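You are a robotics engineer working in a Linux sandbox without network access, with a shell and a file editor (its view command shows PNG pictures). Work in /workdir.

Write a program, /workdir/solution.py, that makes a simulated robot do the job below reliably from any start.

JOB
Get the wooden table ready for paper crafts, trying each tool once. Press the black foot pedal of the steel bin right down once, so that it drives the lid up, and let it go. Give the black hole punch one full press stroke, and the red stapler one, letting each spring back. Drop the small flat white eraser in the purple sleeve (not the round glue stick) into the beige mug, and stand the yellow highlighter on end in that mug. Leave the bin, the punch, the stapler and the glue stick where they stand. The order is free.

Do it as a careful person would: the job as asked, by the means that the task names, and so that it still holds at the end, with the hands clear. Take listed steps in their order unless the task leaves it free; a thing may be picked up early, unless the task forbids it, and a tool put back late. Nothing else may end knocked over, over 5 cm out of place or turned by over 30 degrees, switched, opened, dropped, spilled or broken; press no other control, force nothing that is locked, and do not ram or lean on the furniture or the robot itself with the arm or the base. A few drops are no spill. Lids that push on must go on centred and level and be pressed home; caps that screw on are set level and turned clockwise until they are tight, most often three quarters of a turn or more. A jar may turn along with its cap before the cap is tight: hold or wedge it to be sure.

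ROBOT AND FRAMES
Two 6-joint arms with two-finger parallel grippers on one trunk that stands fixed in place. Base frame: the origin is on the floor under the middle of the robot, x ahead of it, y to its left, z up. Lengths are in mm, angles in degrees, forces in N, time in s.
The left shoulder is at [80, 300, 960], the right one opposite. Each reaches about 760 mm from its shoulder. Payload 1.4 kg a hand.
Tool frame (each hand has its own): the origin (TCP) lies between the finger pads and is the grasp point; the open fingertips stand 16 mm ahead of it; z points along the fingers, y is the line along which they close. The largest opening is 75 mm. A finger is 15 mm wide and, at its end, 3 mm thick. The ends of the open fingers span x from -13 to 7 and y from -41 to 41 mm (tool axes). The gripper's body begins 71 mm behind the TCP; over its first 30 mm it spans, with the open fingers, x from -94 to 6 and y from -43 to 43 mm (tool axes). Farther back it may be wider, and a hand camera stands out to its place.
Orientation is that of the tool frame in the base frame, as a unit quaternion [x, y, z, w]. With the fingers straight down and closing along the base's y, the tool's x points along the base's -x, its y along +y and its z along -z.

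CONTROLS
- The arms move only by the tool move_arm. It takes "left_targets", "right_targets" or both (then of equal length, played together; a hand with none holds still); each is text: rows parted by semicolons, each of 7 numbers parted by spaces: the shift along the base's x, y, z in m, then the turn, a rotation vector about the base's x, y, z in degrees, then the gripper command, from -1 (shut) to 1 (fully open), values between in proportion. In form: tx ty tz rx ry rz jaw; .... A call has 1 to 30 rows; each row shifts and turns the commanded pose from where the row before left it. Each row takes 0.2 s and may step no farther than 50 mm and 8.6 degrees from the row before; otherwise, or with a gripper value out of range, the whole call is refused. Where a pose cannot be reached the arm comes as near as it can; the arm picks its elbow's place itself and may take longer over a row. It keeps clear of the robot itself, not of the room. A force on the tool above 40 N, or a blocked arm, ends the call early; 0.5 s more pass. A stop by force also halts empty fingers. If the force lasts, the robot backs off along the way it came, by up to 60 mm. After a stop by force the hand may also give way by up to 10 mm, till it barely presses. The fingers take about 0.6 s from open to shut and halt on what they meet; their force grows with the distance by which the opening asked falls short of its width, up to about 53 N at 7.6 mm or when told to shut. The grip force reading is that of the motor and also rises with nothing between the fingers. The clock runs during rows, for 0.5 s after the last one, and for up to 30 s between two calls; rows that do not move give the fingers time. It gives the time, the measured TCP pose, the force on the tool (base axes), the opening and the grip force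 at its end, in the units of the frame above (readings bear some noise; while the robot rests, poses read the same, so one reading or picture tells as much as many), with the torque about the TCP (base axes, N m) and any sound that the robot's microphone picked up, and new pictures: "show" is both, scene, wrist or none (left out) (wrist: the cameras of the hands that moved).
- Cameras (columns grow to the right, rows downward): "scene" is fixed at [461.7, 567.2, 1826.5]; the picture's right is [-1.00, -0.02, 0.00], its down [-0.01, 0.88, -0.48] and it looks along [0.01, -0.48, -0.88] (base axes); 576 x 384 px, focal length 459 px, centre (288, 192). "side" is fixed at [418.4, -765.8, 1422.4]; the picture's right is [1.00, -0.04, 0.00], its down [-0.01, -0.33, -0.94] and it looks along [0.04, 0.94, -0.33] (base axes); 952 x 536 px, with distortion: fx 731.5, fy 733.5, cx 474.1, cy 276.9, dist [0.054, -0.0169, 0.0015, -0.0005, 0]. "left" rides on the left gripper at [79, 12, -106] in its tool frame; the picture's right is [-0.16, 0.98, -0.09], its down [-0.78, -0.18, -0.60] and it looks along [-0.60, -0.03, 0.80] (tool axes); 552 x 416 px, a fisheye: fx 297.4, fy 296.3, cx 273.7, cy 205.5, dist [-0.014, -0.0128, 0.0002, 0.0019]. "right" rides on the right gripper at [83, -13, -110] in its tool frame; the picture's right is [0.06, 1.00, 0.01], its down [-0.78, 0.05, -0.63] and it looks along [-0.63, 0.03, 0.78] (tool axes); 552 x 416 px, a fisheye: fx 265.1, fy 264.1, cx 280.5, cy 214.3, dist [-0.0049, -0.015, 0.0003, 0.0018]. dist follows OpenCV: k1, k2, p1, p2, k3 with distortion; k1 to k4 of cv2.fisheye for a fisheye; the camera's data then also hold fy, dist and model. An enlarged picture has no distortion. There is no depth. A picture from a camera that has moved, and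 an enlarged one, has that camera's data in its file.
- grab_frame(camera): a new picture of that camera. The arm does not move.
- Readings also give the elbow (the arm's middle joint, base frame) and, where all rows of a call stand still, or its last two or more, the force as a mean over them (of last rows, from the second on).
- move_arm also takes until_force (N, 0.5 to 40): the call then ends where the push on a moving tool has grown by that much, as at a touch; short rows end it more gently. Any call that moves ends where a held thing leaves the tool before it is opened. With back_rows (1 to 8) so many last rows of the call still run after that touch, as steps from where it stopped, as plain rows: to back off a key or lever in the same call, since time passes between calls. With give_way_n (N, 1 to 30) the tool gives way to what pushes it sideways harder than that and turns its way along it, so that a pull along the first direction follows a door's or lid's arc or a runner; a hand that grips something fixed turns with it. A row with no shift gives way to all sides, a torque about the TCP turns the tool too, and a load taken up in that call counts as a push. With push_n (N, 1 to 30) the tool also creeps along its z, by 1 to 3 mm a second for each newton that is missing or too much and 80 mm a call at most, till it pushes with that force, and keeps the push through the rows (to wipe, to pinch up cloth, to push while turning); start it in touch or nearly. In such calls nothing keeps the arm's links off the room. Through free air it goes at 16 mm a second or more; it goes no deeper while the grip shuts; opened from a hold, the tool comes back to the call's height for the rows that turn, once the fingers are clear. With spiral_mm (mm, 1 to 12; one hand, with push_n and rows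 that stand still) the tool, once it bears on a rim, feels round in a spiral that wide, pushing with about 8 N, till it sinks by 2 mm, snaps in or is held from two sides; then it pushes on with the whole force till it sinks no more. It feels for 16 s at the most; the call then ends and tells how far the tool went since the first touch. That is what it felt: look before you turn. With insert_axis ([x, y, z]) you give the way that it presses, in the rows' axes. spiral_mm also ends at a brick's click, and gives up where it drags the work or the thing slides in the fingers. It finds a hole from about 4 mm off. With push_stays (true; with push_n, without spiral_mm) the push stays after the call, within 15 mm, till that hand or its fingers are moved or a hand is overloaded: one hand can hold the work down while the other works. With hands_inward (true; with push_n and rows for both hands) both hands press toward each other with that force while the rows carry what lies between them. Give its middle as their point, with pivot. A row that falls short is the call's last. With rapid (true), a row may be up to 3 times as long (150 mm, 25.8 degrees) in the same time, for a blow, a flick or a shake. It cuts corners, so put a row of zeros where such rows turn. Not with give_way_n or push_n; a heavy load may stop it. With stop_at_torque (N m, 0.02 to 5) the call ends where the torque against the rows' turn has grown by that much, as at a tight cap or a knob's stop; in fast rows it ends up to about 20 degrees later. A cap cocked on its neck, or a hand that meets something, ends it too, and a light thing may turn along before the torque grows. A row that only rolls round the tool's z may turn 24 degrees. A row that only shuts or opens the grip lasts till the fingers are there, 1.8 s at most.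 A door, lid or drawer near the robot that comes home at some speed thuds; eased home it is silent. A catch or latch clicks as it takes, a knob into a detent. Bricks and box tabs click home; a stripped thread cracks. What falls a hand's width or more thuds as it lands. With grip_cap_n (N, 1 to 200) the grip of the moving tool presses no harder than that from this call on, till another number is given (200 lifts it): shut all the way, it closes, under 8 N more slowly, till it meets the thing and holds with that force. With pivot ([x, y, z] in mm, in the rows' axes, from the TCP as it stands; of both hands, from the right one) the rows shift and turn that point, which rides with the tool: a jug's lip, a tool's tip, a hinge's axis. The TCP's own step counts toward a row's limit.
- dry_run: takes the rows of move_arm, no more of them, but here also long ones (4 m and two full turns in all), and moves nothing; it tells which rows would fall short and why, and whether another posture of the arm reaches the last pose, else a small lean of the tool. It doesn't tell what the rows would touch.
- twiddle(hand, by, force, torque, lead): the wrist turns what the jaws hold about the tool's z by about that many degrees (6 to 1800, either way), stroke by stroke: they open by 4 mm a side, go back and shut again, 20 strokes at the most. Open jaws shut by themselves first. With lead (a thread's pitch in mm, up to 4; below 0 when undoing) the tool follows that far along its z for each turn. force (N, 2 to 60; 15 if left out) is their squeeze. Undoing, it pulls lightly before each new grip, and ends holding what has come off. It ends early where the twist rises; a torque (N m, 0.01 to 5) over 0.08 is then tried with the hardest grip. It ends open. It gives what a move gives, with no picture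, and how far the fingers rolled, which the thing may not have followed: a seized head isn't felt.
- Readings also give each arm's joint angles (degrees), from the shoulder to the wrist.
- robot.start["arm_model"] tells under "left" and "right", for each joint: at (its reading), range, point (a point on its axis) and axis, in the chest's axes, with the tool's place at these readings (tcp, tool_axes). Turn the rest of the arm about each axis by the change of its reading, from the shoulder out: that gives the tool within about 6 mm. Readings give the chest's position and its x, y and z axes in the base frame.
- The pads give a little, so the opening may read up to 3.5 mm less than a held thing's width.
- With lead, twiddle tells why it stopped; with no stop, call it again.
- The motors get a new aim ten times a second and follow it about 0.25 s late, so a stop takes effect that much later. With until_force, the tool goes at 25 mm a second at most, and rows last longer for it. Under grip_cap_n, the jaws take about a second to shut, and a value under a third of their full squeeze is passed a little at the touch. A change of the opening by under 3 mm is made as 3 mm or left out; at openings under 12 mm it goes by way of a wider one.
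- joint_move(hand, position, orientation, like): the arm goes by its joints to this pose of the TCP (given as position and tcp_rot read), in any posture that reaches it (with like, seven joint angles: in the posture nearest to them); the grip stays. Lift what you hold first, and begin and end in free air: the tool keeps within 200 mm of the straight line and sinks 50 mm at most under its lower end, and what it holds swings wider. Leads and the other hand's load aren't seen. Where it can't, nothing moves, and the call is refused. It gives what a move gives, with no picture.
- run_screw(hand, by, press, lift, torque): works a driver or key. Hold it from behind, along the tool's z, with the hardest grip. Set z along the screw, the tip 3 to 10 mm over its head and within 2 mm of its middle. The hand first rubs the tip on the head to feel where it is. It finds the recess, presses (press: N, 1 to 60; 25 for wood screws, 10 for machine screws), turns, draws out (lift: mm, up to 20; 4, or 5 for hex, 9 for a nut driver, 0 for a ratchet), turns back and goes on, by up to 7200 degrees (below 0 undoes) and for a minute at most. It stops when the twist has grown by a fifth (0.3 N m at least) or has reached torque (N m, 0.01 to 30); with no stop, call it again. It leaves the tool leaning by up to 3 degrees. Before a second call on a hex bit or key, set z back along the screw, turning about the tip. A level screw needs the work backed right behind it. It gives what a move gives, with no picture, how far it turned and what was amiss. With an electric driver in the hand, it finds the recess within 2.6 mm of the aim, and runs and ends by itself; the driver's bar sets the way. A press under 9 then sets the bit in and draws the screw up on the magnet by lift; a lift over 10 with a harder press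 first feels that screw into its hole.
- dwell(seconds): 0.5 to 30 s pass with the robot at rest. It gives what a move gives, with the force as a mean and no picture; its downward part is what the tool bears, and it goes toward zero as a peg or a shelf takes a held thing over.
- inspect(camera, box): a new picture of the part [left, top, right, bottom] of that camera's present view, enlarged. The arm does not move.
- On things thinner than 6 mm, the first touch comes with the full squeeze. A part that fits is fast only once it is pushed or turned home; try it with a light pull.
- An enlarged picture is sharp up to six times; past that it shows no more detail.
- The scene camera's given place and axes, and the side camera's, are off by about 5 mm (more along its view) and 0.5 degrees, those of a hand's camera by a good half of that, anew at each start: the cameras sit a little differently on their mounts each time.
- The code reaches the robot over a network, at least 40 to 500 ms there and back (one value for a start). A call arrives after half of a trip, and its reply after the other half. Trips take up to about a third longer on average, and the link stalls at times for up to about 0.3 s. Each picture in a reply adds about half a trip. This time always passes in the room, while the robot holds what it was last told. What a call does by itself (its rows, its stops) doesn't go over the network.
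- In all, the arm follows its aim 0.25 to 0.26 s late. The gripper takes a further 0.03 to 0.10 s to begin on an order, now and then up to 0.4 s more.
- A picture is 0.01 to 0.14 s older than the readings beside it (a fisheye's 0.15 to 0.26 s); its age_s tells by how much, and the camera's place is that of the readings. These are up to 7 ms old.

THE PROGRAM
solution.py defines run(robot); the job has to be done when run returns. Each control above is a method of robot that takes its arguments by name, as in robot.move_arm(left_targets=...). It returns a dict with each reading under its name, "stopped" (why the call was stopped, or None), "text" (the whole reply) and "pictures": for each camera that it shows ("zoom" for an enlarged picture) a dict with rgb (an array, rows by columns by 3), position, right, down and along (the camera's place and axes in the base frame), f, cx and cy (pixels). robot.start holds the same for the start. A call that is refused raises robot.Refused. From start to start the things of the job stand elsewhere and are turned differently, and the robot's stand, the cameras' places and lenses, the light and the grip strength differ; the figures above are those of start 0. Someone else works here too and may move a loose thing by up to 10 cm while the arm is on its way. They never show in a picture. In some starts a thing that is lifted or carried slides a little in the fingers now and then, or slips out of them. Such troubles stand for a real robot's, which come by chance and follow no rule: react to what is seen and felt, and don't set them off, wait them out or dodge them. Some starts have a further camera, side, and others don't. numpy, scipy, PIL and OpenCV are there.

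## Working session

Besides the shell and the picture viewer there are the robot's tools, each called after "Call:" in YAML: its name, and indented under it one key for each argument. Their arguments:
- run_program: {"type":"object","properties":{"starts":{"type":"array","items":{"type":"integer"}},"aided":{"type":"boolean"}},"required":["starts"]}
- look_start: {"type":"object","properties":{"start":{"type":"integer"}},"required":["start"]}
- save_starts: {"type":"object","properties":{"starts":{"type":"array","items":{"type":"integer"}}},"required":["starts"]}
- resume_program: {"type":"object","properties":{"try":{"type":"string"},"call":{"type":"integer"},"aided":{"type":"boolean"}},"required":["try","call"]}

Start 0 reads:
clock: 0.0
left_position: [307.7, 297.8, 885.2]
left_tcp_rot: [0.006, 1.0, -0.003, 0.004]
left_ft_force: [0.0, -0.6, 0.2]
left_wrist_torque: [0.01, 0.01, 0.01]
left_opening: 75.0
left_finger_force: 0.1
left_joint angles: [0.4, 7.8, 0.0, 118.2, 53.4, 89.7, -0.3]
left_elbow: [115.9, 299.9, 1222.1]
right_position: [306.7, -299.2, 884.5]
right_tcp_rot: [-0.002, 1.0, 0.003, 0.003]
right_ft_force: [-0.1, -0.1, 0.0]
right_wrist_torque: [-0.01, 0.02, -0.02]
right_opening: 75.0
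right_finger_force: 0.0
right_joint angles: [0.0, 7.8, 0.0, 118.4, 53.4, 89.7, -0.2]
right_elbow: [115.9, -300.1, 1221.9]
chest position: [-0.1, -0.1, 960.2]
chest axes: [[1.0, 0.0, 0.0], [0.0, 1.0, 0.0], [0.0, 0.0, 1.0]]
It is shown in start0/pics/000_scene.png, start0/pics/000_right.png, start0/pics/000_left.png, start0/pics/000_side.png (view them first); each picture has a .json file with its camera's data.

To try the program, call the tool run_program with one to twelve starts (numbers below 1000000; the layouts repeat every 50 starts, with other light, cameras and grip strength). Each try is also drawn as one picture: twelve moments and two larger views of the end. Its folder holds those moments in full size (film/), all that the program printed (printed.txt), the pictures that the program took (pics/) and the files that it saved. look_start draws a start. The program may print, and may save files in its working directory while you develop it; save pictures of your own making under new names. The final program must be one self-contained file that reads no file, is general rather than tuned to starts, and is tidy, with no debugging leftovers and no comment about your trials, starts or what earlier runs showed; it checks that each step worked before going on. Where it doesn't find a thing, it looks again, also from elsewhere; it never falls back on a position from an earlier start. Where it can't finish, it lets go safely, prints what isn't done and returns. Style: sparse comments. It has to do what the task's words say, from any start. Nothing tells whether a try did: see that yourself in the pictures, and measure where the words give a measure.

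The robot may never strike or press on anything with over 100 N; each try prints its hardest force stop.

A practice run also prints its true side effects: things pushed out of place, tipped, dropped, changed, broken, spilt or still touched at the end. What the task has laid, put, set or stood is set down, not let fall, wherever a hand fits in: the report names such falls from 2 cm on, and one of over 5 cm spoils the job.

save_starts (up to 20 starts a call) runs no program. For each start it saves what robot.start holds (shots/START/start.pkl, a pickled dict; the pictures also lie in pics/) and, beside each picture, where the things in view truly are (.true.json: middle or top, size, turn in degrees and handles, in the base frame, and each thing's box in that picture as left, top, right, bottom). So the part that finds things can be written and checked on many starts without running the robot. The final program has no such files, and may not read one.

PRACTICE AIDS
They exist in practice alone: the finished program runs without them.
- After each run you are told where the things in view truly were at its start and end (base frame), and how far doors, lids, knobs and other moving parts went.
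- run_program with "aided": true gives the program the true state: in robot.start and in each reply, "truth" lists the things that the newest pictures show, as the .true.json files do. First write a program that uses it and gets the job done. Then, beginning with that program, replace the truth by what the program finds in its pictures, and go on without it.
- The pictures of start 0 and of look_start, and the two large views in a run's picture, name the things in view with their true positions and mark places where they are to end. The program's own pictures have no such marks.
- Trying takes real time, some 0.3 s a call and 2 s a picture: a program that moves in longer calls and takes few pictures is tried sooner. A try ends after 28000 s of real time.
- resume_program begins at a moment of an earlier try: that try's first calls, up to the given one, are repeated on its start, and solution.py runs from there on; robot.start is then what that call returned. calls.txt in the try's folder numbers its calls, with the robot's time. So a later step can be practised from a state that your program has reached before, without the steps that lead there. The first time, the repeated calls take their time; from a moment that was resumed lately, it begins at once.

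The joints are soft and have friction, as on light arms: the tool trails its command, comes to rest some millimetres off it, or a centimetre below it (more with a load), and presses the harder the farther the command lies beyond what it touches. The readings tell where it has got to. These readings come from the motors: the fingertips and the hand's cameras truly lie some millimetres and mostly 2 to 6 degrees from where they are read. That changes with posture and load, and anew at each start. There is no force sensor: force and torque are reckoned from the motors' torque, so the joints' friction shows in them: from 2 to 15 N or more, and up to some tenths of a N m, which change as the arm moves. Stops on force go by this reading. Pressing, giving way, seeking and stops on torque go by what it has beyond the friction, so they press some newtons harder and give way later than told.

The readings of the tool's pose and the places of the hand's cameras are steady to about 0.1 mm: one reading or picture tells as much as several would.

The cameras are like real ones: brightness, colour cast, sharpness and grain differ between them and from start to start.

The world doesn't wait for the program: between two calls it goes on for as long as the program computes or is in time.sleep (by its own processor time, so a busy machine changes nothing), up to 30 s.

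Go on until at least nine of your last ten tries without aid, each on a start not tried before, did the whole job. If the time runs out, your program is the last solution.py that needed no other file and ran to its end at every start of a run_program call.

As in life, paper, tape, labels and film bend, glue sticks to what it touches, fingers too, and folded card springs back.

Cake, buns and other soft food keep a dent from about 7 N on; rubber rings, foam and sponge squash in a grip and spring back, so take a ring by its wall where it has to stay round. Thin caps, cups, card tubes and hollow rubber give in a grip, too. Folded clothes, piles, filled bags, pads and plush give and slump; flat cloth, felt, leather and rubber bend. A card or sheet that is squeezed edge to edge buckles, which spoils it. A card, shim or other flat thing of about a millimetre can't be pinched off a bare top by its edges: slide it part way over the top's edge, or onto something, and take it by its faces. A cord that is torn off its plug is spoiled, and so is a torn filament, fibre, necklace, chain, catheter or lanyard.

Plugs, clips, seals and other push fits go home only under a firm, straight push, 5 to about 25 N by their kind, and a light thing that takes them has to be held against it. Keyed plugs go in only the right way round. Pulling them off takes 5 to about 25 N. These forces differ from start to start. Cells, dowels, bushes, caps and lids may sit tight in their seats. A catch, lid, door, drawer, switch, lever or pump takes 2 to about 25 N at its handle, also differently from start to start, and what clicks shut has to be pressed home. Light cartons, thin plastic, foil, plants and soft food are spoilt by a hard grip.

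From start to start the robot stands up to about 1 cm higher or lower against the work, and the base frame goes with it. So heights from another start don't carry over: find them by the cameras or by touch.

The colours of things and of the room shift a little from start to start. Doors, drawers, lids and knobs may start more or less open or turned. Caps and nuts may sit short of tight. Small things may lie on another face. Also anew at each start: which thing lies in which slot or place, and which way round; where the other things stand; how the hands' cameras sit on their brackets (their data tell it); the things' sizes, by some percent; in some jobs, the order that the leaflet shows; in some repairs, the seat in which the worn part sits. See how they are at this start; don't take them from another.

```bash
cd /workdir && ls -laR . | head -50 && for f in start0/pics/*.json; do echo $f; cat $f; echo; done; nproc; free -g; python3 -c "import cv2, scipy, numpy; print(cv2.__version__, scipy.__version__, numpy.__version__)"; pip list 2>/dev/null
```

```text
.:
total 16
drwxr-xr-x  4 agent agent 4096 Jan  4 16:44 .
drwxr-xr-x 22 root  root  4096 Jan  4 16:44 ..
drwxr-xr-x  2 agent agent 4096 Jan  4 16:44 pics
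drwxr-xr-x  3 agent agent 4096 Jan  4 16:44 start0

./pics:
total 8
drwxr-xr-x 2 agent agent 4096 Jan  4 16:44 .
drwxr-xr-x 4 agent agent 4096 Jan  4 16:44 ..

./start0:
total 12
drwxr-xr-x 3 agent agent 4096 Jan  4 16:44 .
drwxr-xr-x 4 agent agent 4096 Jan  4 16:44 ..
drwxr-xr-x 2 agent agent 4096 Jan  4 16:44 pics

./start0/pics:
total 1636
drwxr-xr-x 2 agent agent   4096 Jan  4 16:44 .
drwxr-xr-x 3 agent agent   4096 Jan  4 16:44 ..
-rw-r--r-- 1 agent agent    272 Jan  1  1970 000_left.json
-rw-r--r-- 1 agent agent 304059 Jan  1  1970 000_left.png
-rw-r--r-- 1 agent agent    272 Jan  1  1970 000_right.json
-rw-r--r-- 1 agent agent 316946 Jan  1  1970 000_right.png
-rw-r--r-- 1 agent agent    195 Jan  1  1970 000_scene.json
-rw-r--r-- 1 agent agent 310772 Jan  1  1970 000_scene.png
-rw-r--r-- 1 agent agent    273 Jan  1  1970 000_side.json
-rw-r--r-- 1 agent agent 710074 Jan  1  1970 000_side.png
start0/pics/000_left.json
{"position": [226.9, 311.9, 990.6], "right": [0.1715, 0.9817, 0.0835], "down": [0.7741, -0.1867, 0.6049], "along": [0.6094, -0.0392, -0.7919], "f": 297.4, "cx": 273.7, "cy": 205.5, "fy": 296.3, "dist": [-0.014, -0.0128, 0.0002, 0.0019], "model": "fisheye", "age_s": 0.179}
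start0/pics/000_right.json
{"position": [222.0, -312.2, 995.2], "right": [-0.0592, 0.9982, 0.0003], "down": [0.7719, 0.0456, 0.6341], "along": [0.6329, 0.0378, -0.7732], "f": 265.1, "cx": 280.5, "cy": 214.3, "fy": 264.1, "dist": [-0.0049, -0.015, 0.0003, 0.0018], "model": "fisheye", "age_s": 0.178}
start0/pics/000_scene.json
{"position": [461.7, 567.2, 1826.5], "right": [-0.9999, -0.0152, 0.0], "down": [-0.0134, 0.8772, -0.48], "along": [0.0073, -0.4799, -0.8773], "f": 459.0, "cx": 288.0, "cy": 192.0, "age_s": 0.091}
start0/pics/000_side.json
{"position": [418.4, -765.8, 1422.4], "right": [0.9991, -0.042, 0.0], "down": [-0.014, -0.3335, -0.9426], "along": [0.0396, 0.9418, -0.3338], "f": 731.5, "cx": 474.1, "cy": 276.9, "fy": 733.5, "dist": [0.054, -0.0169, 0.0015, -0.0005, 0], "model": "radial", "age_s": 0.077}
2
               total        used        free      shared  buff/cache   available
Mem:               3           0           3           0           0           3
Swap:              0           0           0
4.12.0 1.16.1 2.3.5
```

View /workdir/start0/pics/000_scene.png

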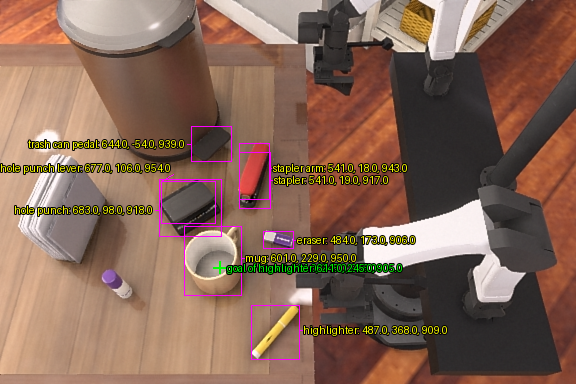

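View /workdir/start0/pics/000_side.png

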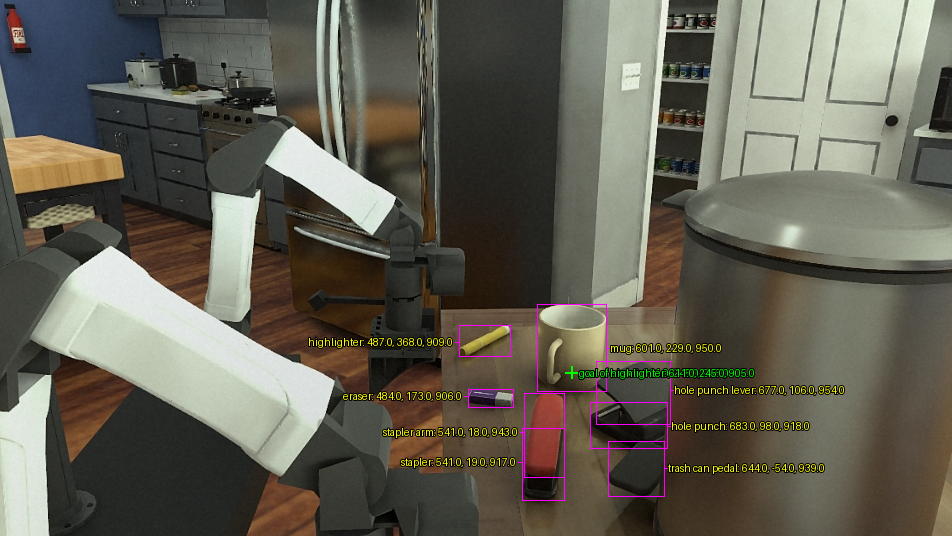

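View /workdir/start0/pics/000_left.png

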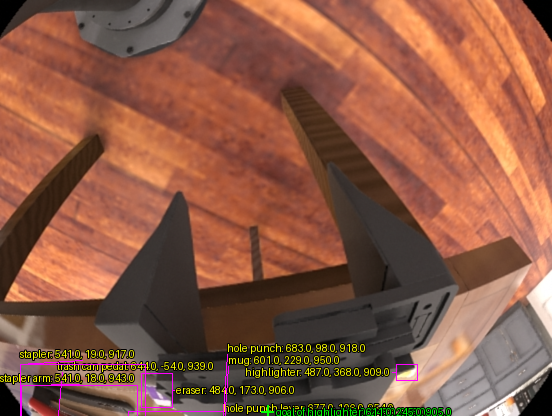

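View /workdir/start0/pics/000_right.png

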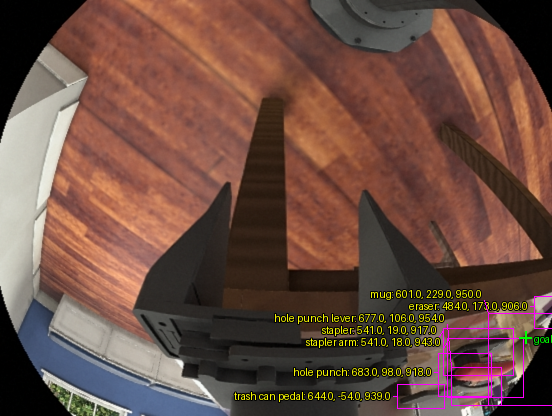

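Call:
save_starts:
  starts: [0,1,2,3,4,5,6,7,8,9,10,11,12,13,14,15,16,17,18,19]

```text
shots/0: start.pkl, pics/000_scene.true.json, pics/000_right.true.json, pics/000_left.true.json, pics/000_side.true.json
shots/1: start.pkl, pics/000_scene.true.json, pics/000_right.true.json, pics/000_left.true.json, pics/000_side.true.json
shots/2: start.pkl, pics/000_scene.true.json, pics/000_right.true.json, pics/000_left.true.json, pics/000_side.true.json
shots/3: start.pkl, pics/000_scene.true.json, pics/000_right.true.json, pics/000_left.true.json, pics/000_side.true.json
shots/4: start.pkl, pics/000_scene.true.json, pics/000_right.true.json, pics/000_left.true.json, pics/000_side.true.json
shots/5: start.pkl, pics/000_scene.true.json, pics/000_right.true.json, pics/000_left.true.json, pics/000_side.true.json
shots/6: start.pkl, pics/000_scene.true.json, pics/000_right.true.json, pics/000_left.true.json, pics/000_side.true.json
shots/7: start.pkl, pics/000_scene.true.json, pics/000_right.true.json, pics/000_left.true.json, pics/000_side.true.json
shots/8: start.pkl, pics/000_scene.true.json, pics/000_right.true.json, pics/000_left.true.json, pics/000_side.true.json
shots/9: start.pkl, pics/000_scene.true.json, pics/000_right.true.json, pics/000_left.true.json, pics/000_side.true.json
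shots/10: start.pkl, pics/000_scene.true.json, pics/000_right.true.json, pics/000_left.true.json, pics/000_side.true.json
shots/11: start.pkl, pics/000_scene.true.json, pics/000_right.true.json, pics/000_left.true.json, pics/000_side.true.json
shots/12: start.pkl, pics/000_scene.true.json, pics/000_right.true.json, pics/000_left.true.json, pics/000_side.true.json
shots/13: start.pkl, pics/000_scene.true.json, pics/000_right.true.json, pics/000_left.true.json, pics/000_side.true.json
shots/14: start.pkl, pics/000_scene.true.json, pics/000_right.true.json, pics/000_left.true.json, pics/000_side.true.json
shots/15: start.pkl, pics/000_scene.true.json, pics/000_right.true.json, pics/000_left.true.json, pics/000_side.true.json
shots/16: start.pkl, pics/000_scene.true.json, pics/000_right.true.json, pics/000_left.true.json, pics/000_side.true.json
shots/17: start.pkl, pics/000_scene.true.json, pics/000_right.true.json, pics/000_left.true.json, pics/000_side.true.json
shots/18: start.pkl, pics/000_scene.true.json, pics/000_right.true.json, pics/000_left.true.json, pics/000_side.true.json
shots/19: start.pkl, pics/000_scene.true.json, pics/000_right.true.json, pics/000_left.true.json, pics/000_side.true.json
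```

View /workdir/view/scenes0.png

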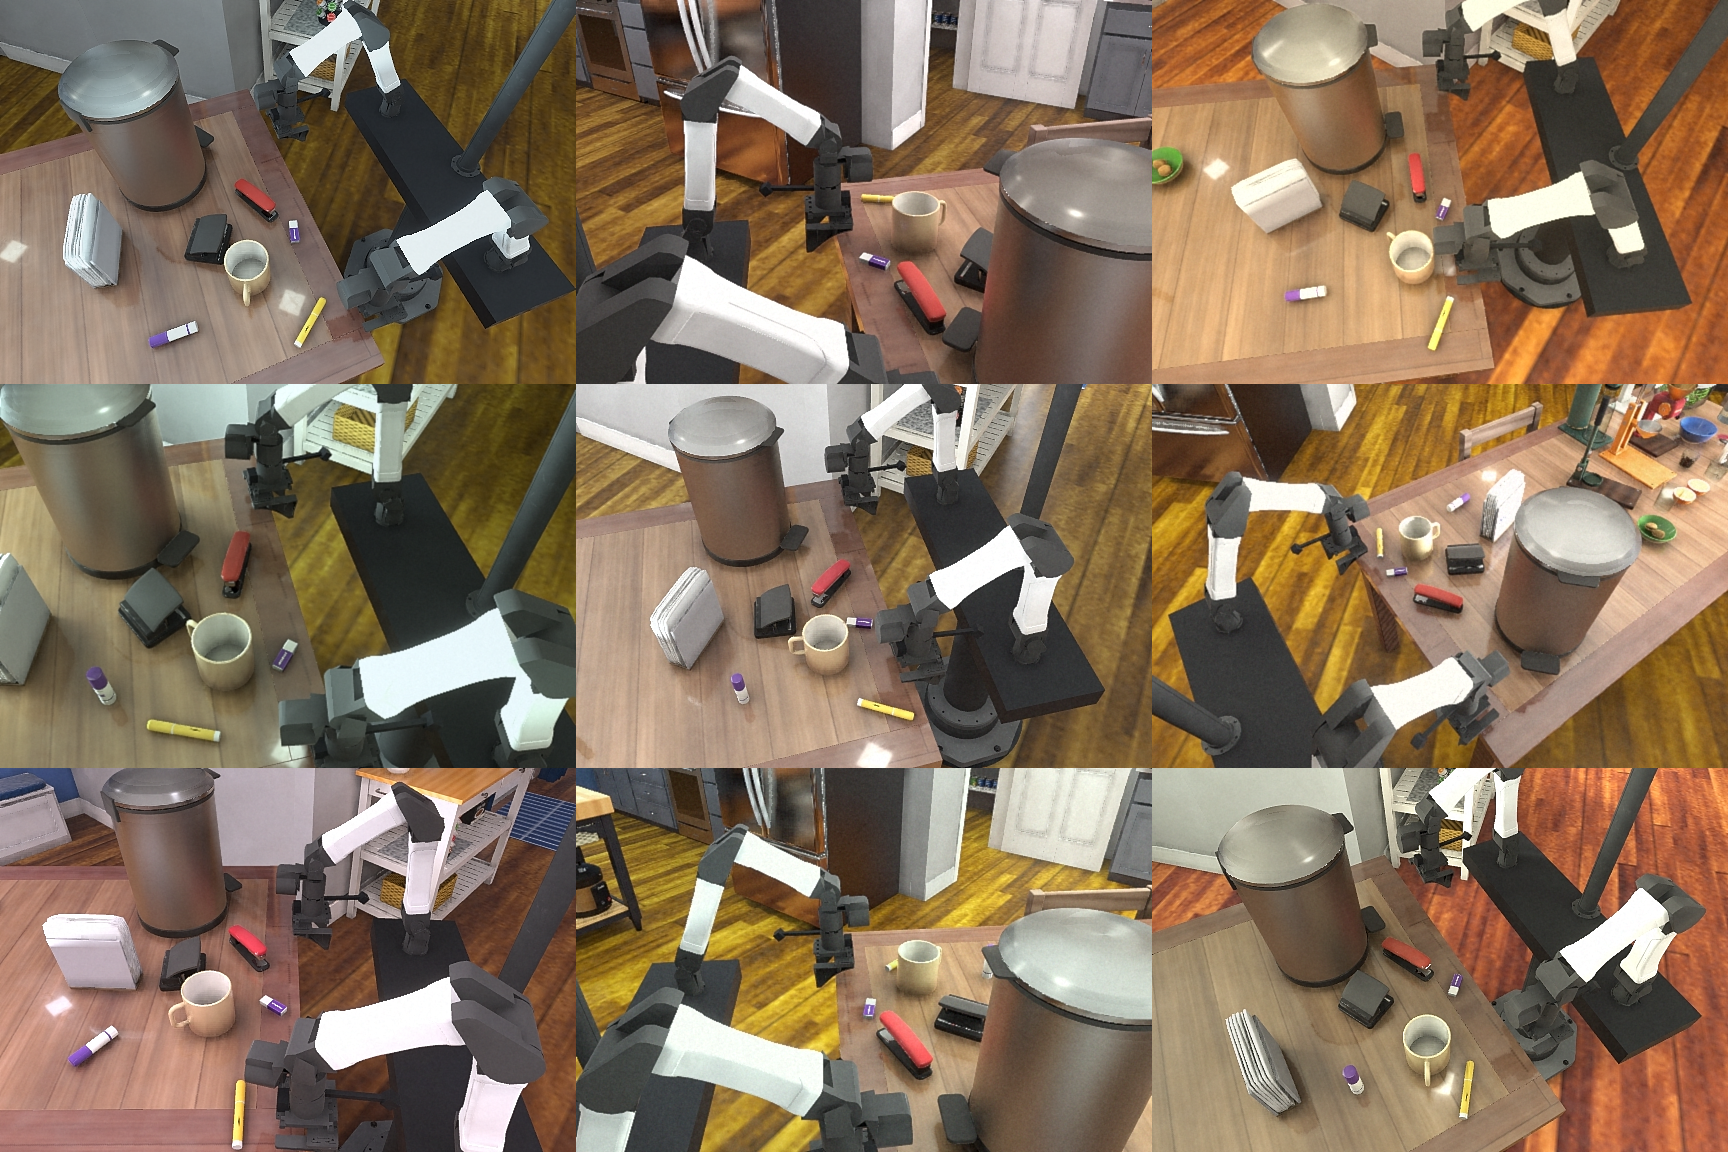

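View /workdir/view/scenes1.png

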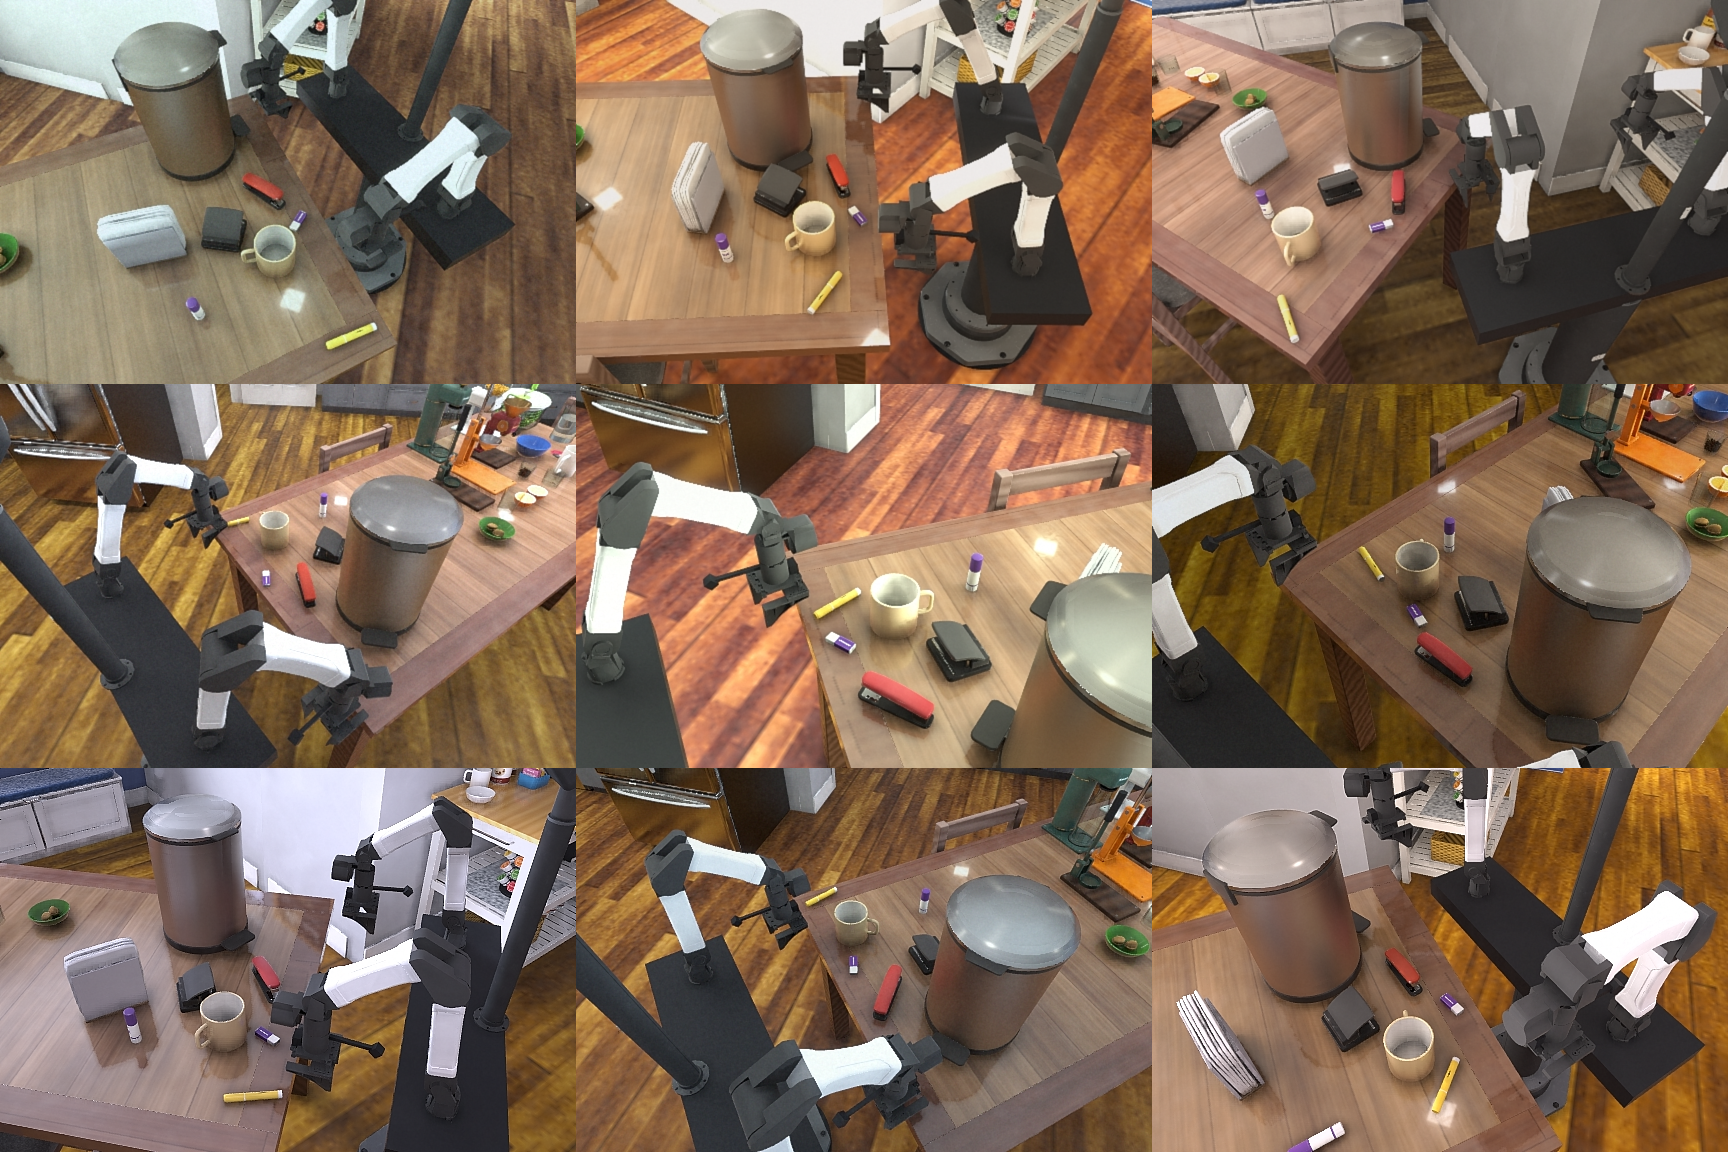

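```bash
cd /workdir && cat > truths.py <<'E'
import json,glob,pickle,sys
import numpy as np
def load(i):
    T={}
    for f in glob.glob(f'shots/{i}/pics/*.true.json'):
        for t in json.load(open(f))['things']:
            T.setdefault(t['name'],t)
    return T
if __name__=='__main__':
    ids=sorted(int(p.split('/')[1]) for p in glob.glob('shots/*'))
    A={i:load(i) for i in ids}
    names=sorted({n for T in A.values() for n in T})
    for n in names:
        print('==',n)
        for i in ids:
            t=A[i].get(n)
            if t: print(i,{k:v for k,v in t.items() if k not in('name','box','moves','now','tilt')}.values())
    for i in ids:
        s=pickle.load(open(f'shots/{i}/start.pkl','rb'))
        print(i,[(c,p['position'].round().tolist(),p['f'],p['rgb'].shape[:2],p.get('model')) for c,p in s['pictures'].items() if c in('scene','side')], s['left_position'])
E
python3 truths.py | sed 's/dict_values//; s/\.0\b//g'
```

```text
== cart mug
0 ([[611, 245, 905], [69, 69], -121])
1 ([[693, 140, 915], [69, 69], 71])
2 ([[532, 236, 899], [69, 69], 24])
3 ([[594, 285, 896], [69, 69], -47])
4 ([[503, 38, 910], [69, 69], -50])
5 ([[533, 235, 904], [69, 69], -10])
7 ([[553, 28, 912], [69, 69], 34])
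8 ([[637, 218, 903], [69, 69], 37])
9 ([[606, 246, 908], [69, 69], 66])
10 ([[588, 216, 899], [69, 69], -18])
13 ([[590, 95, 905], [69, 69], 81])
14 ([[635, 139, 899], [69, 69], -13])
15 ([[568, 118, 915], [69, 69], 38])
16 ([[568, 275, 905], [69, 69], 64])
17 ([[514, 189, 896], [69, 69], -44])
18 ([[541, 131, 915], [69, 69], -112])
19 ([[642, 227, 904], [69, 69], 54])
== eraser
0 ([[484, 173, 906], [62, 22, 12], -16, [900, 912]])
1 ([[549, 62, 916], [62, 22, 12], -104, [910, 921]])
2 ([[437, 174, 899], [62, 22, 12], 145, [894, 905]])
3 ([[507, 141, 896], [62, 22, 12], -117, [891, 902]])
4 ([[396, 43, 911], [62, 22, 12], -131, [905, 916]])
5 ([[440, 156, 905], [62, 22, 12], -19, [899, 911]])
6 ([[534, 152, 898], [62, 22, 12], 156, [893, 904]])
7 ([[424, -17, 912], [62, 22, 12], -34, [907, 918]])
8 ([[512, 128, 904], [62, 22, 12], 78, [898, 910]])
9 ([[466, 107, 909], [62, 22, 12], 47, [903, 915]])
10 ([[480, 143, 900], [62, 22, 12], 32, [894, 906]])
11 ([[488, 182, 904], [62, 22, 12], -55, [899, 910]])
12 ([[260, 600, 911], [62, 22, 12], -85, [906, 917]])
13 ([[453, -28, 906], [62, 22, 12], 54, [900, 911]])
14 ([[510, 134, 900], [62, 22, 12], 121, [894, 905]])
15 ([[496, 52, 916], [62, 22, 12], -108, [910, 921]])
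16 ([[472, 252, 906], [62, 22, 12], 156, [900, 912]])
17 ([[458, 77, 897], [62, 22, 12], -118, [891, 903]])
18 ([[390, 56, 916], [62, 22, 12], 100, [910, 922]])
19 ([[481, 111, 905], [62, 22, 12], 6, [899, 911]])
== glue stick
5 ([[730, 301, 945], [24, 24, 90], 95, [899, 990]])
8 ([[824, 241, 944], [25, 25, 90], 153, [898, 989]])
15 ([[711, 150, 959], [27, 26, 99], 109, [910, 1008]])
== highlighter
0 ([[487, 368, 909], [122, 17, 17], -131, [900, 917]])
1 ([[594, 293, 918], [122, 17, 17], -141, [910, 927]])
2 ([[501, 410, 902], [122, 17, 17], 166, [894, 911]])
3 ([[539, 432, 899], [122, 17, 17], 63, [891, 908]])
4 ([[592, 143, 913], [122, 17, 17], -23, [905, 922]])
5 ([[434, 396, 908], [122, 17, 17], 151, [899, 917]])
6 ([[550, 285, 901], [122, 17, 17], 62, [893, 910]])
7 ([[463, 241, 915], [122, 17, 17], -85, [907, 924]])
8 ([[618, 323, 907], [122, 17, 17], 41, [898, 915]])
9 ([[563, 356, 912], [122, 17, 17], -125, [903, 920]])
10 ([[524, 468, 903], [122, 17, 17], -7, [894, 911]])
11 ([[562, 407, 907], [122, 17, 17], -122, [899, 916]])
12 ([[48, 852, 914], [122, 17, 17], 14, [906, 923]])
13 ([[532, 273, 908], [122, 17, 17], -19, [900, 917]])
14 ([[548, 239, 902], [122, 17, 17], -165, [894, 911]])
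15 ([[535, 249, 918], [122, 17, 17], 73, [910, 927]])
16 ([[449, 422, 909], [122, 17, 17], 21, [900, 918]])
17 ([[507, 388, 900], [122, 17, 17], -171, [891, 908]])
18 ([[508, 218, 918], [122, 17, 17], 37, [910, 927]])
19 ([[580, 350, 908], [122, 17, 17], 64, [899, 916]])
== hole punch
0 ([[683, 98, 918], [107, 98, 35], -144, [900, 936]])
2 ([[654, 105, 913], [115, 105, 38], -129, [894, 932]])
3 ([[717, 123, 908], [107, 98, 35], -30, [891, 926]])
4 ([[620, -102, 923], [112, 103, 37], -62, [905, 942]])
5 ([[640, 96, 918], [111, 101, 37], -94, [899, 936]])
6 ([[729, 70, 911], [114, 104, 38], -30, [893, 930]])
7 ([[647, -111, 925], [114, 104, 38], -81, [907, 944]])
8 ([[718, 72, 917], [111, 101, 37], -31, [898, 935]])
10 ([[676, 83, 912], [108, 98, 36], -37, [894, 930]])
11 ([[700, 116, 917], [112, 102, 37], -31, [899, 936]])
12 ([[433, 693, 924], [111, 102, 37], -79, [906, 942]])
14 ([[711, 4, 912], [108, 98, 36], -95, [894, 930]])
16 ([[688, 165, 918], [107, 97, 35], -59, [900, 936]])
== hole punch lever
0 ([[677, 106, 954], [[663, 126, 967]], [-0.8, -0.59, 0], [699, 77, 932], [0, 16]])
1 ([[757, 21, 967], [[734, 33, 980]], [-0.46, -0.89, 0], [791, 4, 943], [0, 16]])
2 ([[646, 112, 951], [[626, 128, 965]], [-0.63, -0.78, 0], [677, 87, 928], [0, 16]])
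3 ([[712, 115, 944], [[699, 94, 958]], [0.87, -0.5, 0], [730, 146, 922], [0, 16]])
4 ([[611, -107, 961], [[589, -119, 975]], [0.47, -0.88, 0], [645, -89, 938], [0, 16]])
5 ([[630, 97, 955], [[605, 99, 969]], [-0.08, -1, 0], [668, 94, 932], [0, 16]])
6 ([[724, 61, 950], [[711, 39, 964]], [0.86, -0.51, 0], [744, 95, 926], [0, 16]])
7 ([[637, -112, 964], [[612, -117, 978]], [0.16, -0.99, 0], [675, -106, 940], [0, 16]])
8 ([[713, 63, 954], [[700, 41, 968]], [0.86, -0.51, 0], [732, 96, 931], [0, 16]])
9 ([[682, 57, 957], [[661, 44, 970]], [0.51, -0.86, 0], [713, 75, 935], [0, 16]])
10 ([[670, 75, 949], [[655, 55, 962]], [0.8, -0.6, 0], [692, 104, 926], [0, 16]])
11 ([[695, 108, 955], [[682, 85, 969]], [0.86, -0.51, 0], [714, 140, 932], [0, 16]])
12 ([[423, 691, 962], [[398, 686, 975]], [0.19, -0.98, 0], [461, 698, 939], [0, 16]])
13 ([[695, -63, 954], [[684, -41, 967]], [-0.88, -0.48, 0], [713, -95, 932], [0, 16]])
14 ([[701, 5, 948], [[677, 7, 961]], [-0.08, -1, 0], [738, 2, 926], [0, 16]])
15 ([[605, -33, 966], [[584, -19, 980]], [-0.54, -0.84, 0], [637, -54, 943], [0, 16]])
16 ([[680, 160, 954], [[659, 147, 967]], [0.52, -0.85, 0], [711, 179, 932], [0, 16]])
17 ([[661, -9, 945], [[637, -6, 958]], [-0.11, -0.99, 0], [698, -13, 923], [0, 16]])
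18 ([[608, -20, 965], [[583, -22, 978]], [0.09, -1, 0], [645, -17, 942], [0, 16]])
19 ([[684, 31, 957], [[662, 17, 971]], [0.55, -0.84, 0], [717, 53, 933], [0, 16]])
== mug
0 ([[601, 229, 950], [137, 100, 100], -121, [900, 1000]])
1 ([[699, 157, 960], [137, 100, 100], 71, [910, 1010]])
2 ([[549, 243, 944], [137, 100, 100], 24, [894, 994]])
3 ([[606, 272, 941], [137, 100, 100], -47, [891, 991]])
4 ([[515, 24, 955], [137, 100, 100], -50, [905, 1005]])
5 ([[551, 232, 949], [137, 100, 100], -10, [899, 999]])
6 ([[655, 196, 943], [137, 100, 100], -4, [893, 993]])
7 ([[568, 38, 957], [137, 100, 100], 34, [907, 1007]])
8 ([[652, 229, 948], [137, 100, 100], 37, [898, 998]])
9 ([[613, 263, 953], [137, 100, 100], 66, [903, 1003]])
10 ([[605, 211, 944], [137, 100, 100], -18, [894, 994]])
11 ([[608, 267, 949], [137, 100, 100], 38, [899, 999]])
13 ([[593, 113, 950], [137, 100, 100], 81, [900, 1000]])
14 ([[652, 135, 944], [137, 100, 100], -13, [894, 994]])
15 ([[582, 129, 960], [137, 100, 100], 38, [910, 1010]])
16 ([[576, 291, 950], [137, 100, 100], 64, [900, 1000]])
17 ([[527, 176, 941], [137, 100, 100], -44, [891, 991]])
18 ([[534, 114, 960], [137, 100, 100], -112, [910, 1010]])
19 ([[653, 242, 949], [137, 100, 100], 54, [899, 999]])
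== stapler
0 ([[541, 19, 917], [156, 40, 33], -103, [900, 933]])
1 ([[616, -58, 926], [150, 38, 32], -64, [910, 942]])
2 ([[497, 35, 910], [151, 38, 32], -75, [894, 926]])
3 ([[571, 42, 906], [143, 36, 31], -87, [891, 921]])
4 ([[444, -183, 921], [153, 39, 33], -111, [905, 937]])
5 ([[487, 25, 915], [149, 38, 32], -134, [899, 931]])
6 ([[572, -9, 908], [147, 37, 31], -52, [893, 924]])
7 ([[502, -193, 923], [154, 39, 33], -52, [907, 940]])
8 ([[568, -13, 915], [160, 41, 34], -63, [898, 933]])
9 ([[548, -14, 920], [161, 41, 34], -63, [903, 937]])
10 ([[523, 14, 910], [147, 37, 31], -67, [894, 926]])
11 ([[545, 50, 913], [140, 35, 30], -71, [899, 928]])
12 ([[364, 530, 921], [147, 37, 31], -13, [906, 937]])
13 ([[521, -140, 916], [148, 38, 32], -119, [900, 931]])
14 ([[541, -47, 910], [147, 37, 31], -54, [894, 925]])
15 ([[443, -77, 925], [140, 36, 30], -87, [910, 940]])
16 ([[531, 75, 917], [151, 38, 32], -53, [900, 933]])
17 ([[488, -62, 908], [158, 40, 34], -141, [891, 925]])
18 ([[446, -84, 925], [142, 36, 30], -88, [910, 940]])
19 ([[521, -37, 916], [153, 39, 33], -127, [899, 932]])
== stapler arm
0 ([[541, 18, 943], [[551, 60, 958]], [-0.98, 0.22, 0], [528, -41, 925], [0, 9]])
1 ([[617, -59, 951], [[599, -22, 966]], [-0.9, -0.43, 0], [642, -111, 934], [0, 9]])
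2 ([[498, 34, 935], [[487, 74, 950]], [-0.97, -0.26, 0], [513, -22, 918], [0, 9]])
3 ([[571, 41, 930], [[568, 80, 944]], [-1, -0.06, 0], [574, -14, 914], [0, 9]])
4 ([[444, -184, 947], [[459, -145, 962]], [-0.93, 0.36, 0], [423, -239, 929], [0, 9]])
5 ([[486, 24, 940], [[514, 54, 955]], [-0.72, 0.69, 0], [446, -17, 923], [0, 9]])
6 ([[573, -10, 933], [[548, 22, 947]], [-0.79, -0.62, 0], [608, -55, 916], [0, 9]])
7 ([[503, -194, 949], [[476, -161, 964]], [-0.79, -0.62, 0], [539, -241, 931], [0, 9]])
8 ([[569, -14, 942], [[549, 25, 958]], [-0.89, -0.45, 0], [597, -69, 924], [0, 9]])
9 ([[549, -15, 947], [[529, 25, 963]], [-0.89, -0.45, 0], [576, -70, 929], [0, 9]])
10 ([[523, 13, 935], [[507, 50, 949]], [-0.92, -0.39, 0], [545, -39, 918], [0, 9]])
11 ([[546, 48, 937], [[533, 85, 951]], [-0.94, -0.33, 0], [563, -2, 921], [0, 9]])
12 ([[366, 529, 946], [[326, 539, 961]], [-0.22, -0.97, 0], [421, 517, 929], [0, 9]])
13 ([[520, -141, 940], [[540, -105, 955]], [-0.87, 0.49, 0], [492, -191, 924], [0, 9]])
14 ([[542, -48, 934], [[518, -15, 949]], [-0.81, -0.59, 0], [575, -94, 917], [0, 9]])
15 ([[443, -78, 948], [[441, -40, 962]], [-1, -0.06, 0], [447, -132, 932], [0, 9]])
16 ([[532, 73, 942], [[506, 107, 957]], [-0.79, -0.61, 0], [567, 27, 925], [0, 9]])
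17 ([[487, -63, 934], [[521, -36, 950]], [-0.63, 0.78, 0], [440, -101, 916], [0, 9]])
18 ([[446, -85, 949], [[445, -46, 963]], [-1, -0.04, 0], [448, -140, 933], [0, 9]])
19 ([[520, -38, 941], [[546, -4, 957]], [-0.79, 0.61, 0], [484, -85, 924], [0, 9]])
== trash can
2 ([[665, -166, 1066], [250, 250, 345], -131, [894, 1239]])
3 ([[775, -120, 1063], [250, 250, 345], -85, [891, 1236]])
4 ([[666, -335, 1077], [250, 250, 345], -132, [905, 1250]])
5 ([[685, -220, 1072], [250, 250, 345], -121, [899, 1244]])
6 ([[771, -215, 1065], [250, 250, 345], -47, [893, 1238]])
7 ([[709, -364, 1079], [250, 250, 345], -49, [907, 1252]])
8 ([[778, -208, 1071], [250, 250, 345], -91, [898, 1243]])
10 ([[635, -242, 1067], [250, 250, 345], -89, [894, 1239]])
11 ([[752, -100, 1071], [250, 250, 345], -144, [899, 1244]])
12 ([[603, 522, 1078], [250, 250, 345], 6, [906, 1251]])
13 ([[648, -321, 1072], [250, 250, 345], -50, [900, 1245]])
14 ([[737, -303, 1066], [250, 250, 345], -151, [894, 1239]])
15 ([[605, -274, 1082], [250, 250, 345], -55, [910, 1255]])
17 ([[654, -214, 1064], [250, 250, 345], -64, [891, 1236]])
18 ([[624, -239, 1082], [250, 250, 345], -69, [910, 1255]])
19 ([[692, -191, 1072], [250, 250, 345], -65, [899, 1244]])
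== trash can pedal
0 ([[644, -54, 939], [[641, -52, 944]], [-0.63, -0.78, 0], [834, -207, 936], [0, 6]])
1 ([[714, -323, 949], [[711, -325, 954]], [0.54, -0.84, 0], [919, -190, 946], [0, 6]])
2 ([[552, -68, 933], [[549, -66, 938]], [-0.65, -0.76, 0], [737, -228, 930], [0, 6]])
3 ([[626, -131, 930], [[623, -132, 935]], [0.08, -1, 0], [870, -112, 927], [0, 6]])
4 ([[555, -235, 944], [[552, -233, 949]], [-0.67, -0.74, 0], [737, -398, 941], [0, 6]])
5 ([[557, -141, 938], [[554, -140, 943]], [-0.52, -0.85, 0], [766, -269, 935], [0, 6]])
6 ([[662, -318, 932], [[660, -320, 937]], [0.69, -0.73, 0], [840, -150, 929], [0, 6]])
7 ([[596, -463, 946], [[594, -465, 951]], [0.66, -0.75, 0], [780, -301, 943], [0, 6]])
8 ([[628, -206, 937], [[625, -206, 942]], [-0.02, -1, 0], [873, -209, 934], [0, 6]])
9 ([[590, -171, 942], [[587, -172, 947]], [0.11, -0.99, 0], [833, -145, 939], [0, 6]])
10 ([[485, -244, 933], [[482, -244, 938]], [0.01, -1, 0], [730, -241, 930], [0, 6]])
11 ([[663, 21, 938], [[661, 23, 943]], [-0.81, -0.59, 0], [808, -177, 935], [0, 6]])
12 ([[618, 372, 945], [[618, 369, 950]], [0.99, 0.1, 0], [593, 616, 942], [0, 6]])
13 ([[532, -417, 939], [[530, -419, 944]], [0.64, -0.77, 0], [721, -261, 936], [0, 6]])
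14 ([[664, -172, 933], [[663, -170, 938]], [-0.87, -0.49, 0], [784, -386, 930], [0, 6]])
15 ([[483, -360, 949], [[480, -362, 954]], [0.58, -0.82, 0], [683, -219, 946], [0, 6]])
16 ([[649, -38, 939], [[646, -36, 944]], [-0.49, -0.87, 0], [862, -158, 936], [0, 6]])
17 ([[519, -279, 930], [[516, -281, 935]], [0.43, -0.9, 0], [740, -173, 927], [0, 6]])
18 ([[484, -293, 949], [[482, -294, 954]], [0.36, -0.93, 0], [713, -205, 946], [0, 6]])
19 ([[556, -254, 938], [[553, -255, 943]], [0.42, -0.91, 0], [778, -152, 935], [0, 6]])
0 [('scene', [462, 567, 1826], 459, (384, 576), None), ('side', [418, -766, 1422], 731.5, (536, 952), 'radial')] [307.7, 297.8, 885.2]
1 [('scene', [714, 500, 1790], 379.8, (384, 576), None), ('side', [637, -841, 1351], 605.4, (536, 952), 'radial')] [398, 300.9, 884.7]
2 [('scene', [303, -680, 1571], 527.5, (384, 576), None), ('side', [794, 1177, 1543], 710, (536, 952), 'radial')] [307, 302.4, 884.2]
3 [('scene', [550, 605, 1829], 389.3, (384, 576), None), ('side', [1116, 641, 1430], 638.6, (536, 952), 'radial')] [398.8, 299.6, 885]
4 [('scene', [507, 522, 1752], 523.8, (384, 576), None), ('side', [1261, 700, 1498], 738.8, (536, 952), 'radial')] [304, 245.1, 887]
5 [('scene', [594, 914, 1938], 527.5, (384, 576), None), ('side', [335, 1623, 1472], 717.1, (536, 952), 'radial')] [301.9, 300.4, 887.3]
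6 [('scene', [240, -485, 1768], 369.6, (384, 576), None), ('side', [535, 1165, 1311], 738.8, (536, 952), 'radial')] [397.3, 302.7, 885.3]
7 [('scene', [354, 620, 1623], 427.6, (384, 576), None), ('side', [1266, -153, 1469], 717.1, (536, 952), 'radial')] [299.7, 245.8, 885.6]
8 [('scene', [434, -683, 1581], 456.6, (384, 576), None), ('side', [758, 810, 1462], 624.1, (536, 952), 'radial')] [393.3, 299.8, 888.5]
9 [('scene', [726, 594, 1766], 395.5, (384, 576), None), ('side', [900, 1577, 1540], 731.5, (536, 952), 'radial')] [306.1, 297.2, 885]
10 [('scene', [749, 585, 1786], 366.5, (384, 576), None), ('side', [1021, 1574, 1495], 724.2, (536, 952), 'radial')] [307.9, 300.9, 885]
11 [('scene', [472, 1007, 2016], 527.5, (384, 576), None), ('side', [623, 988, 1357], 624.3, (536, 952), 'radial')] [305.9, 297.9, 885.3]
12 [('scene', [-486, 655, 1784], 418.3, (384, 576), None), ('side', [-1462, 280, 1661], 731.5, (536, 952), 'radial')] [307, 300.4, 884.7]
13 [('scene', [38, -635, 1727], 341.8, (384, 576), None), ('side', [862, 626, 1433], 601.7, (536, 952), 'radial')] [396.8, 297.5, 885]
14 [('scene', [246, -524, 1734], 527.5, (384, 576), None), ('side', [682, 747, 1391], 619.5, (536, 952), 'radial')] [393.6, 301.2, 888]
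15 [('scene', [6, -476, 1814], 508.8, (384, 576), None), ('side', [1240, 98, 1254], 649.8, (536, 952), 'radial')] [306, 300.3, 1032.9]
16 [('scene', [198, 1041, 1832], 527.5, (384, 576), None), ('side', [933, 1157, 1374], 724.2, (536, 952), 'radial')] [305.6, 298.5, 884.9]
17 [('scene', [156, -506, 1750], 371.3, (384, 576), None), ('side', [305, 1242, 1300], 724.2, (536, 952), 'radial')] [302.7, 300, 888.8]
18 [('scene', [698, 506, 1732], 415.8, (384, 576), None), ('side', [436, 1168, 1382], 717.1, (536, 952), 'radial')] [306, 299, 1033.2]
19 [('scene', [340, 820, 1535], 468.8, (384, 576), None), ('side', [608, 1566, 1713], 753.7, (536, 952), 'radial')] [305.7, 299.8, 884.8]
```

Call:
save_starts:
  starts: [20,21,22,23,24,25,26,27,28,29,30,31,32,33,34,35,36,37]

```text
shots/20: start.pkl, pics/000_scene.true.json, pics/000_right.true.json, pics/000_left.true.json, pics/000_side.true.json
shots/21: start.pkl, pics/000_scene.true.json, pics/000_right.true.json, pics/000_left.true.json, pics/000_side.true.json
shots/22: start.pkl, pics/000_scene.true.json, pics/000_right.true.json, pics/000_left.true.json, pics/000_side.true.json
shots/23: start.pkl, pics/000_scene.true.json, pics/000_right.true.json, pics/000_left.true.json, pics/000_side.true.json
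shots/24: start.pkl, pics/000_scene.true.json, pics/000_right.true.json, pics/000_left.true.json, pics/000_side.true.json
shots/25: start.pkl, pics/000_scene.true.json, pics/000_right.true.json, pics/000_left.true.json, pics/000_side.true.json
shots/26: start.pkl, pics/000_scene.true.json, pics/000_right.true.json, pics/000_left.true.json, pics/000_side.true.json
shots/27: start.pkl, pics/000_scene.true.json, pics/000_right.true.json, pics/000_left.true.json, pics/000_side.true.json
shots/28: start.pkl, pics/000_scene.true.json, pics/000_right.true.json, pics/000_left.true.json, pics/000_side.true.json
shots/29: start.pkl, pics/000_scene.true.json, pics/000_right.true.json, pics/000_left.true.json, pics/000_side.true.json
shots/30: start.pkl, pics/000_scene.true.json, pics/000_right.true.json, pics/000_left.true.json, pics/000_side.true.json
shots/31: start.pkl, pics/000_scene.true.json, pics/000_right.true.json, pics/000_left.true.json, pics/000_side.true.json
shots/32: start.pkl, pics/000_scene.true.json, pics/000_right.true.json, pics/000_left.true.json, pics/000_side.true.json
shots/33: start.pkl, pics/000_scene.true.json, pics/000_right.true.json, pics/000_left.true.json, pics/000_side.true.json
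shots/34: start.pkl, pics/000_scene.true.json, pics/000_right.true.json, pics/000_left.true.json, pics/000_side.true.json
shots/35: start.pkl, pics/000_scene.true.json, pics/000_right.true.json, pics/000_left.true.json, pics/000_side.true.json
shots/36: start.pkl, pics/000_scene.true.json, pics/000_right.true.json, pics/000_left.true.json, pics/000_side.true.json
shots/37: start.pkl, pics/000_scene.true.json, pics/000_right.true.json, pics/000_left.true.json, pics/000_side.true.json
```

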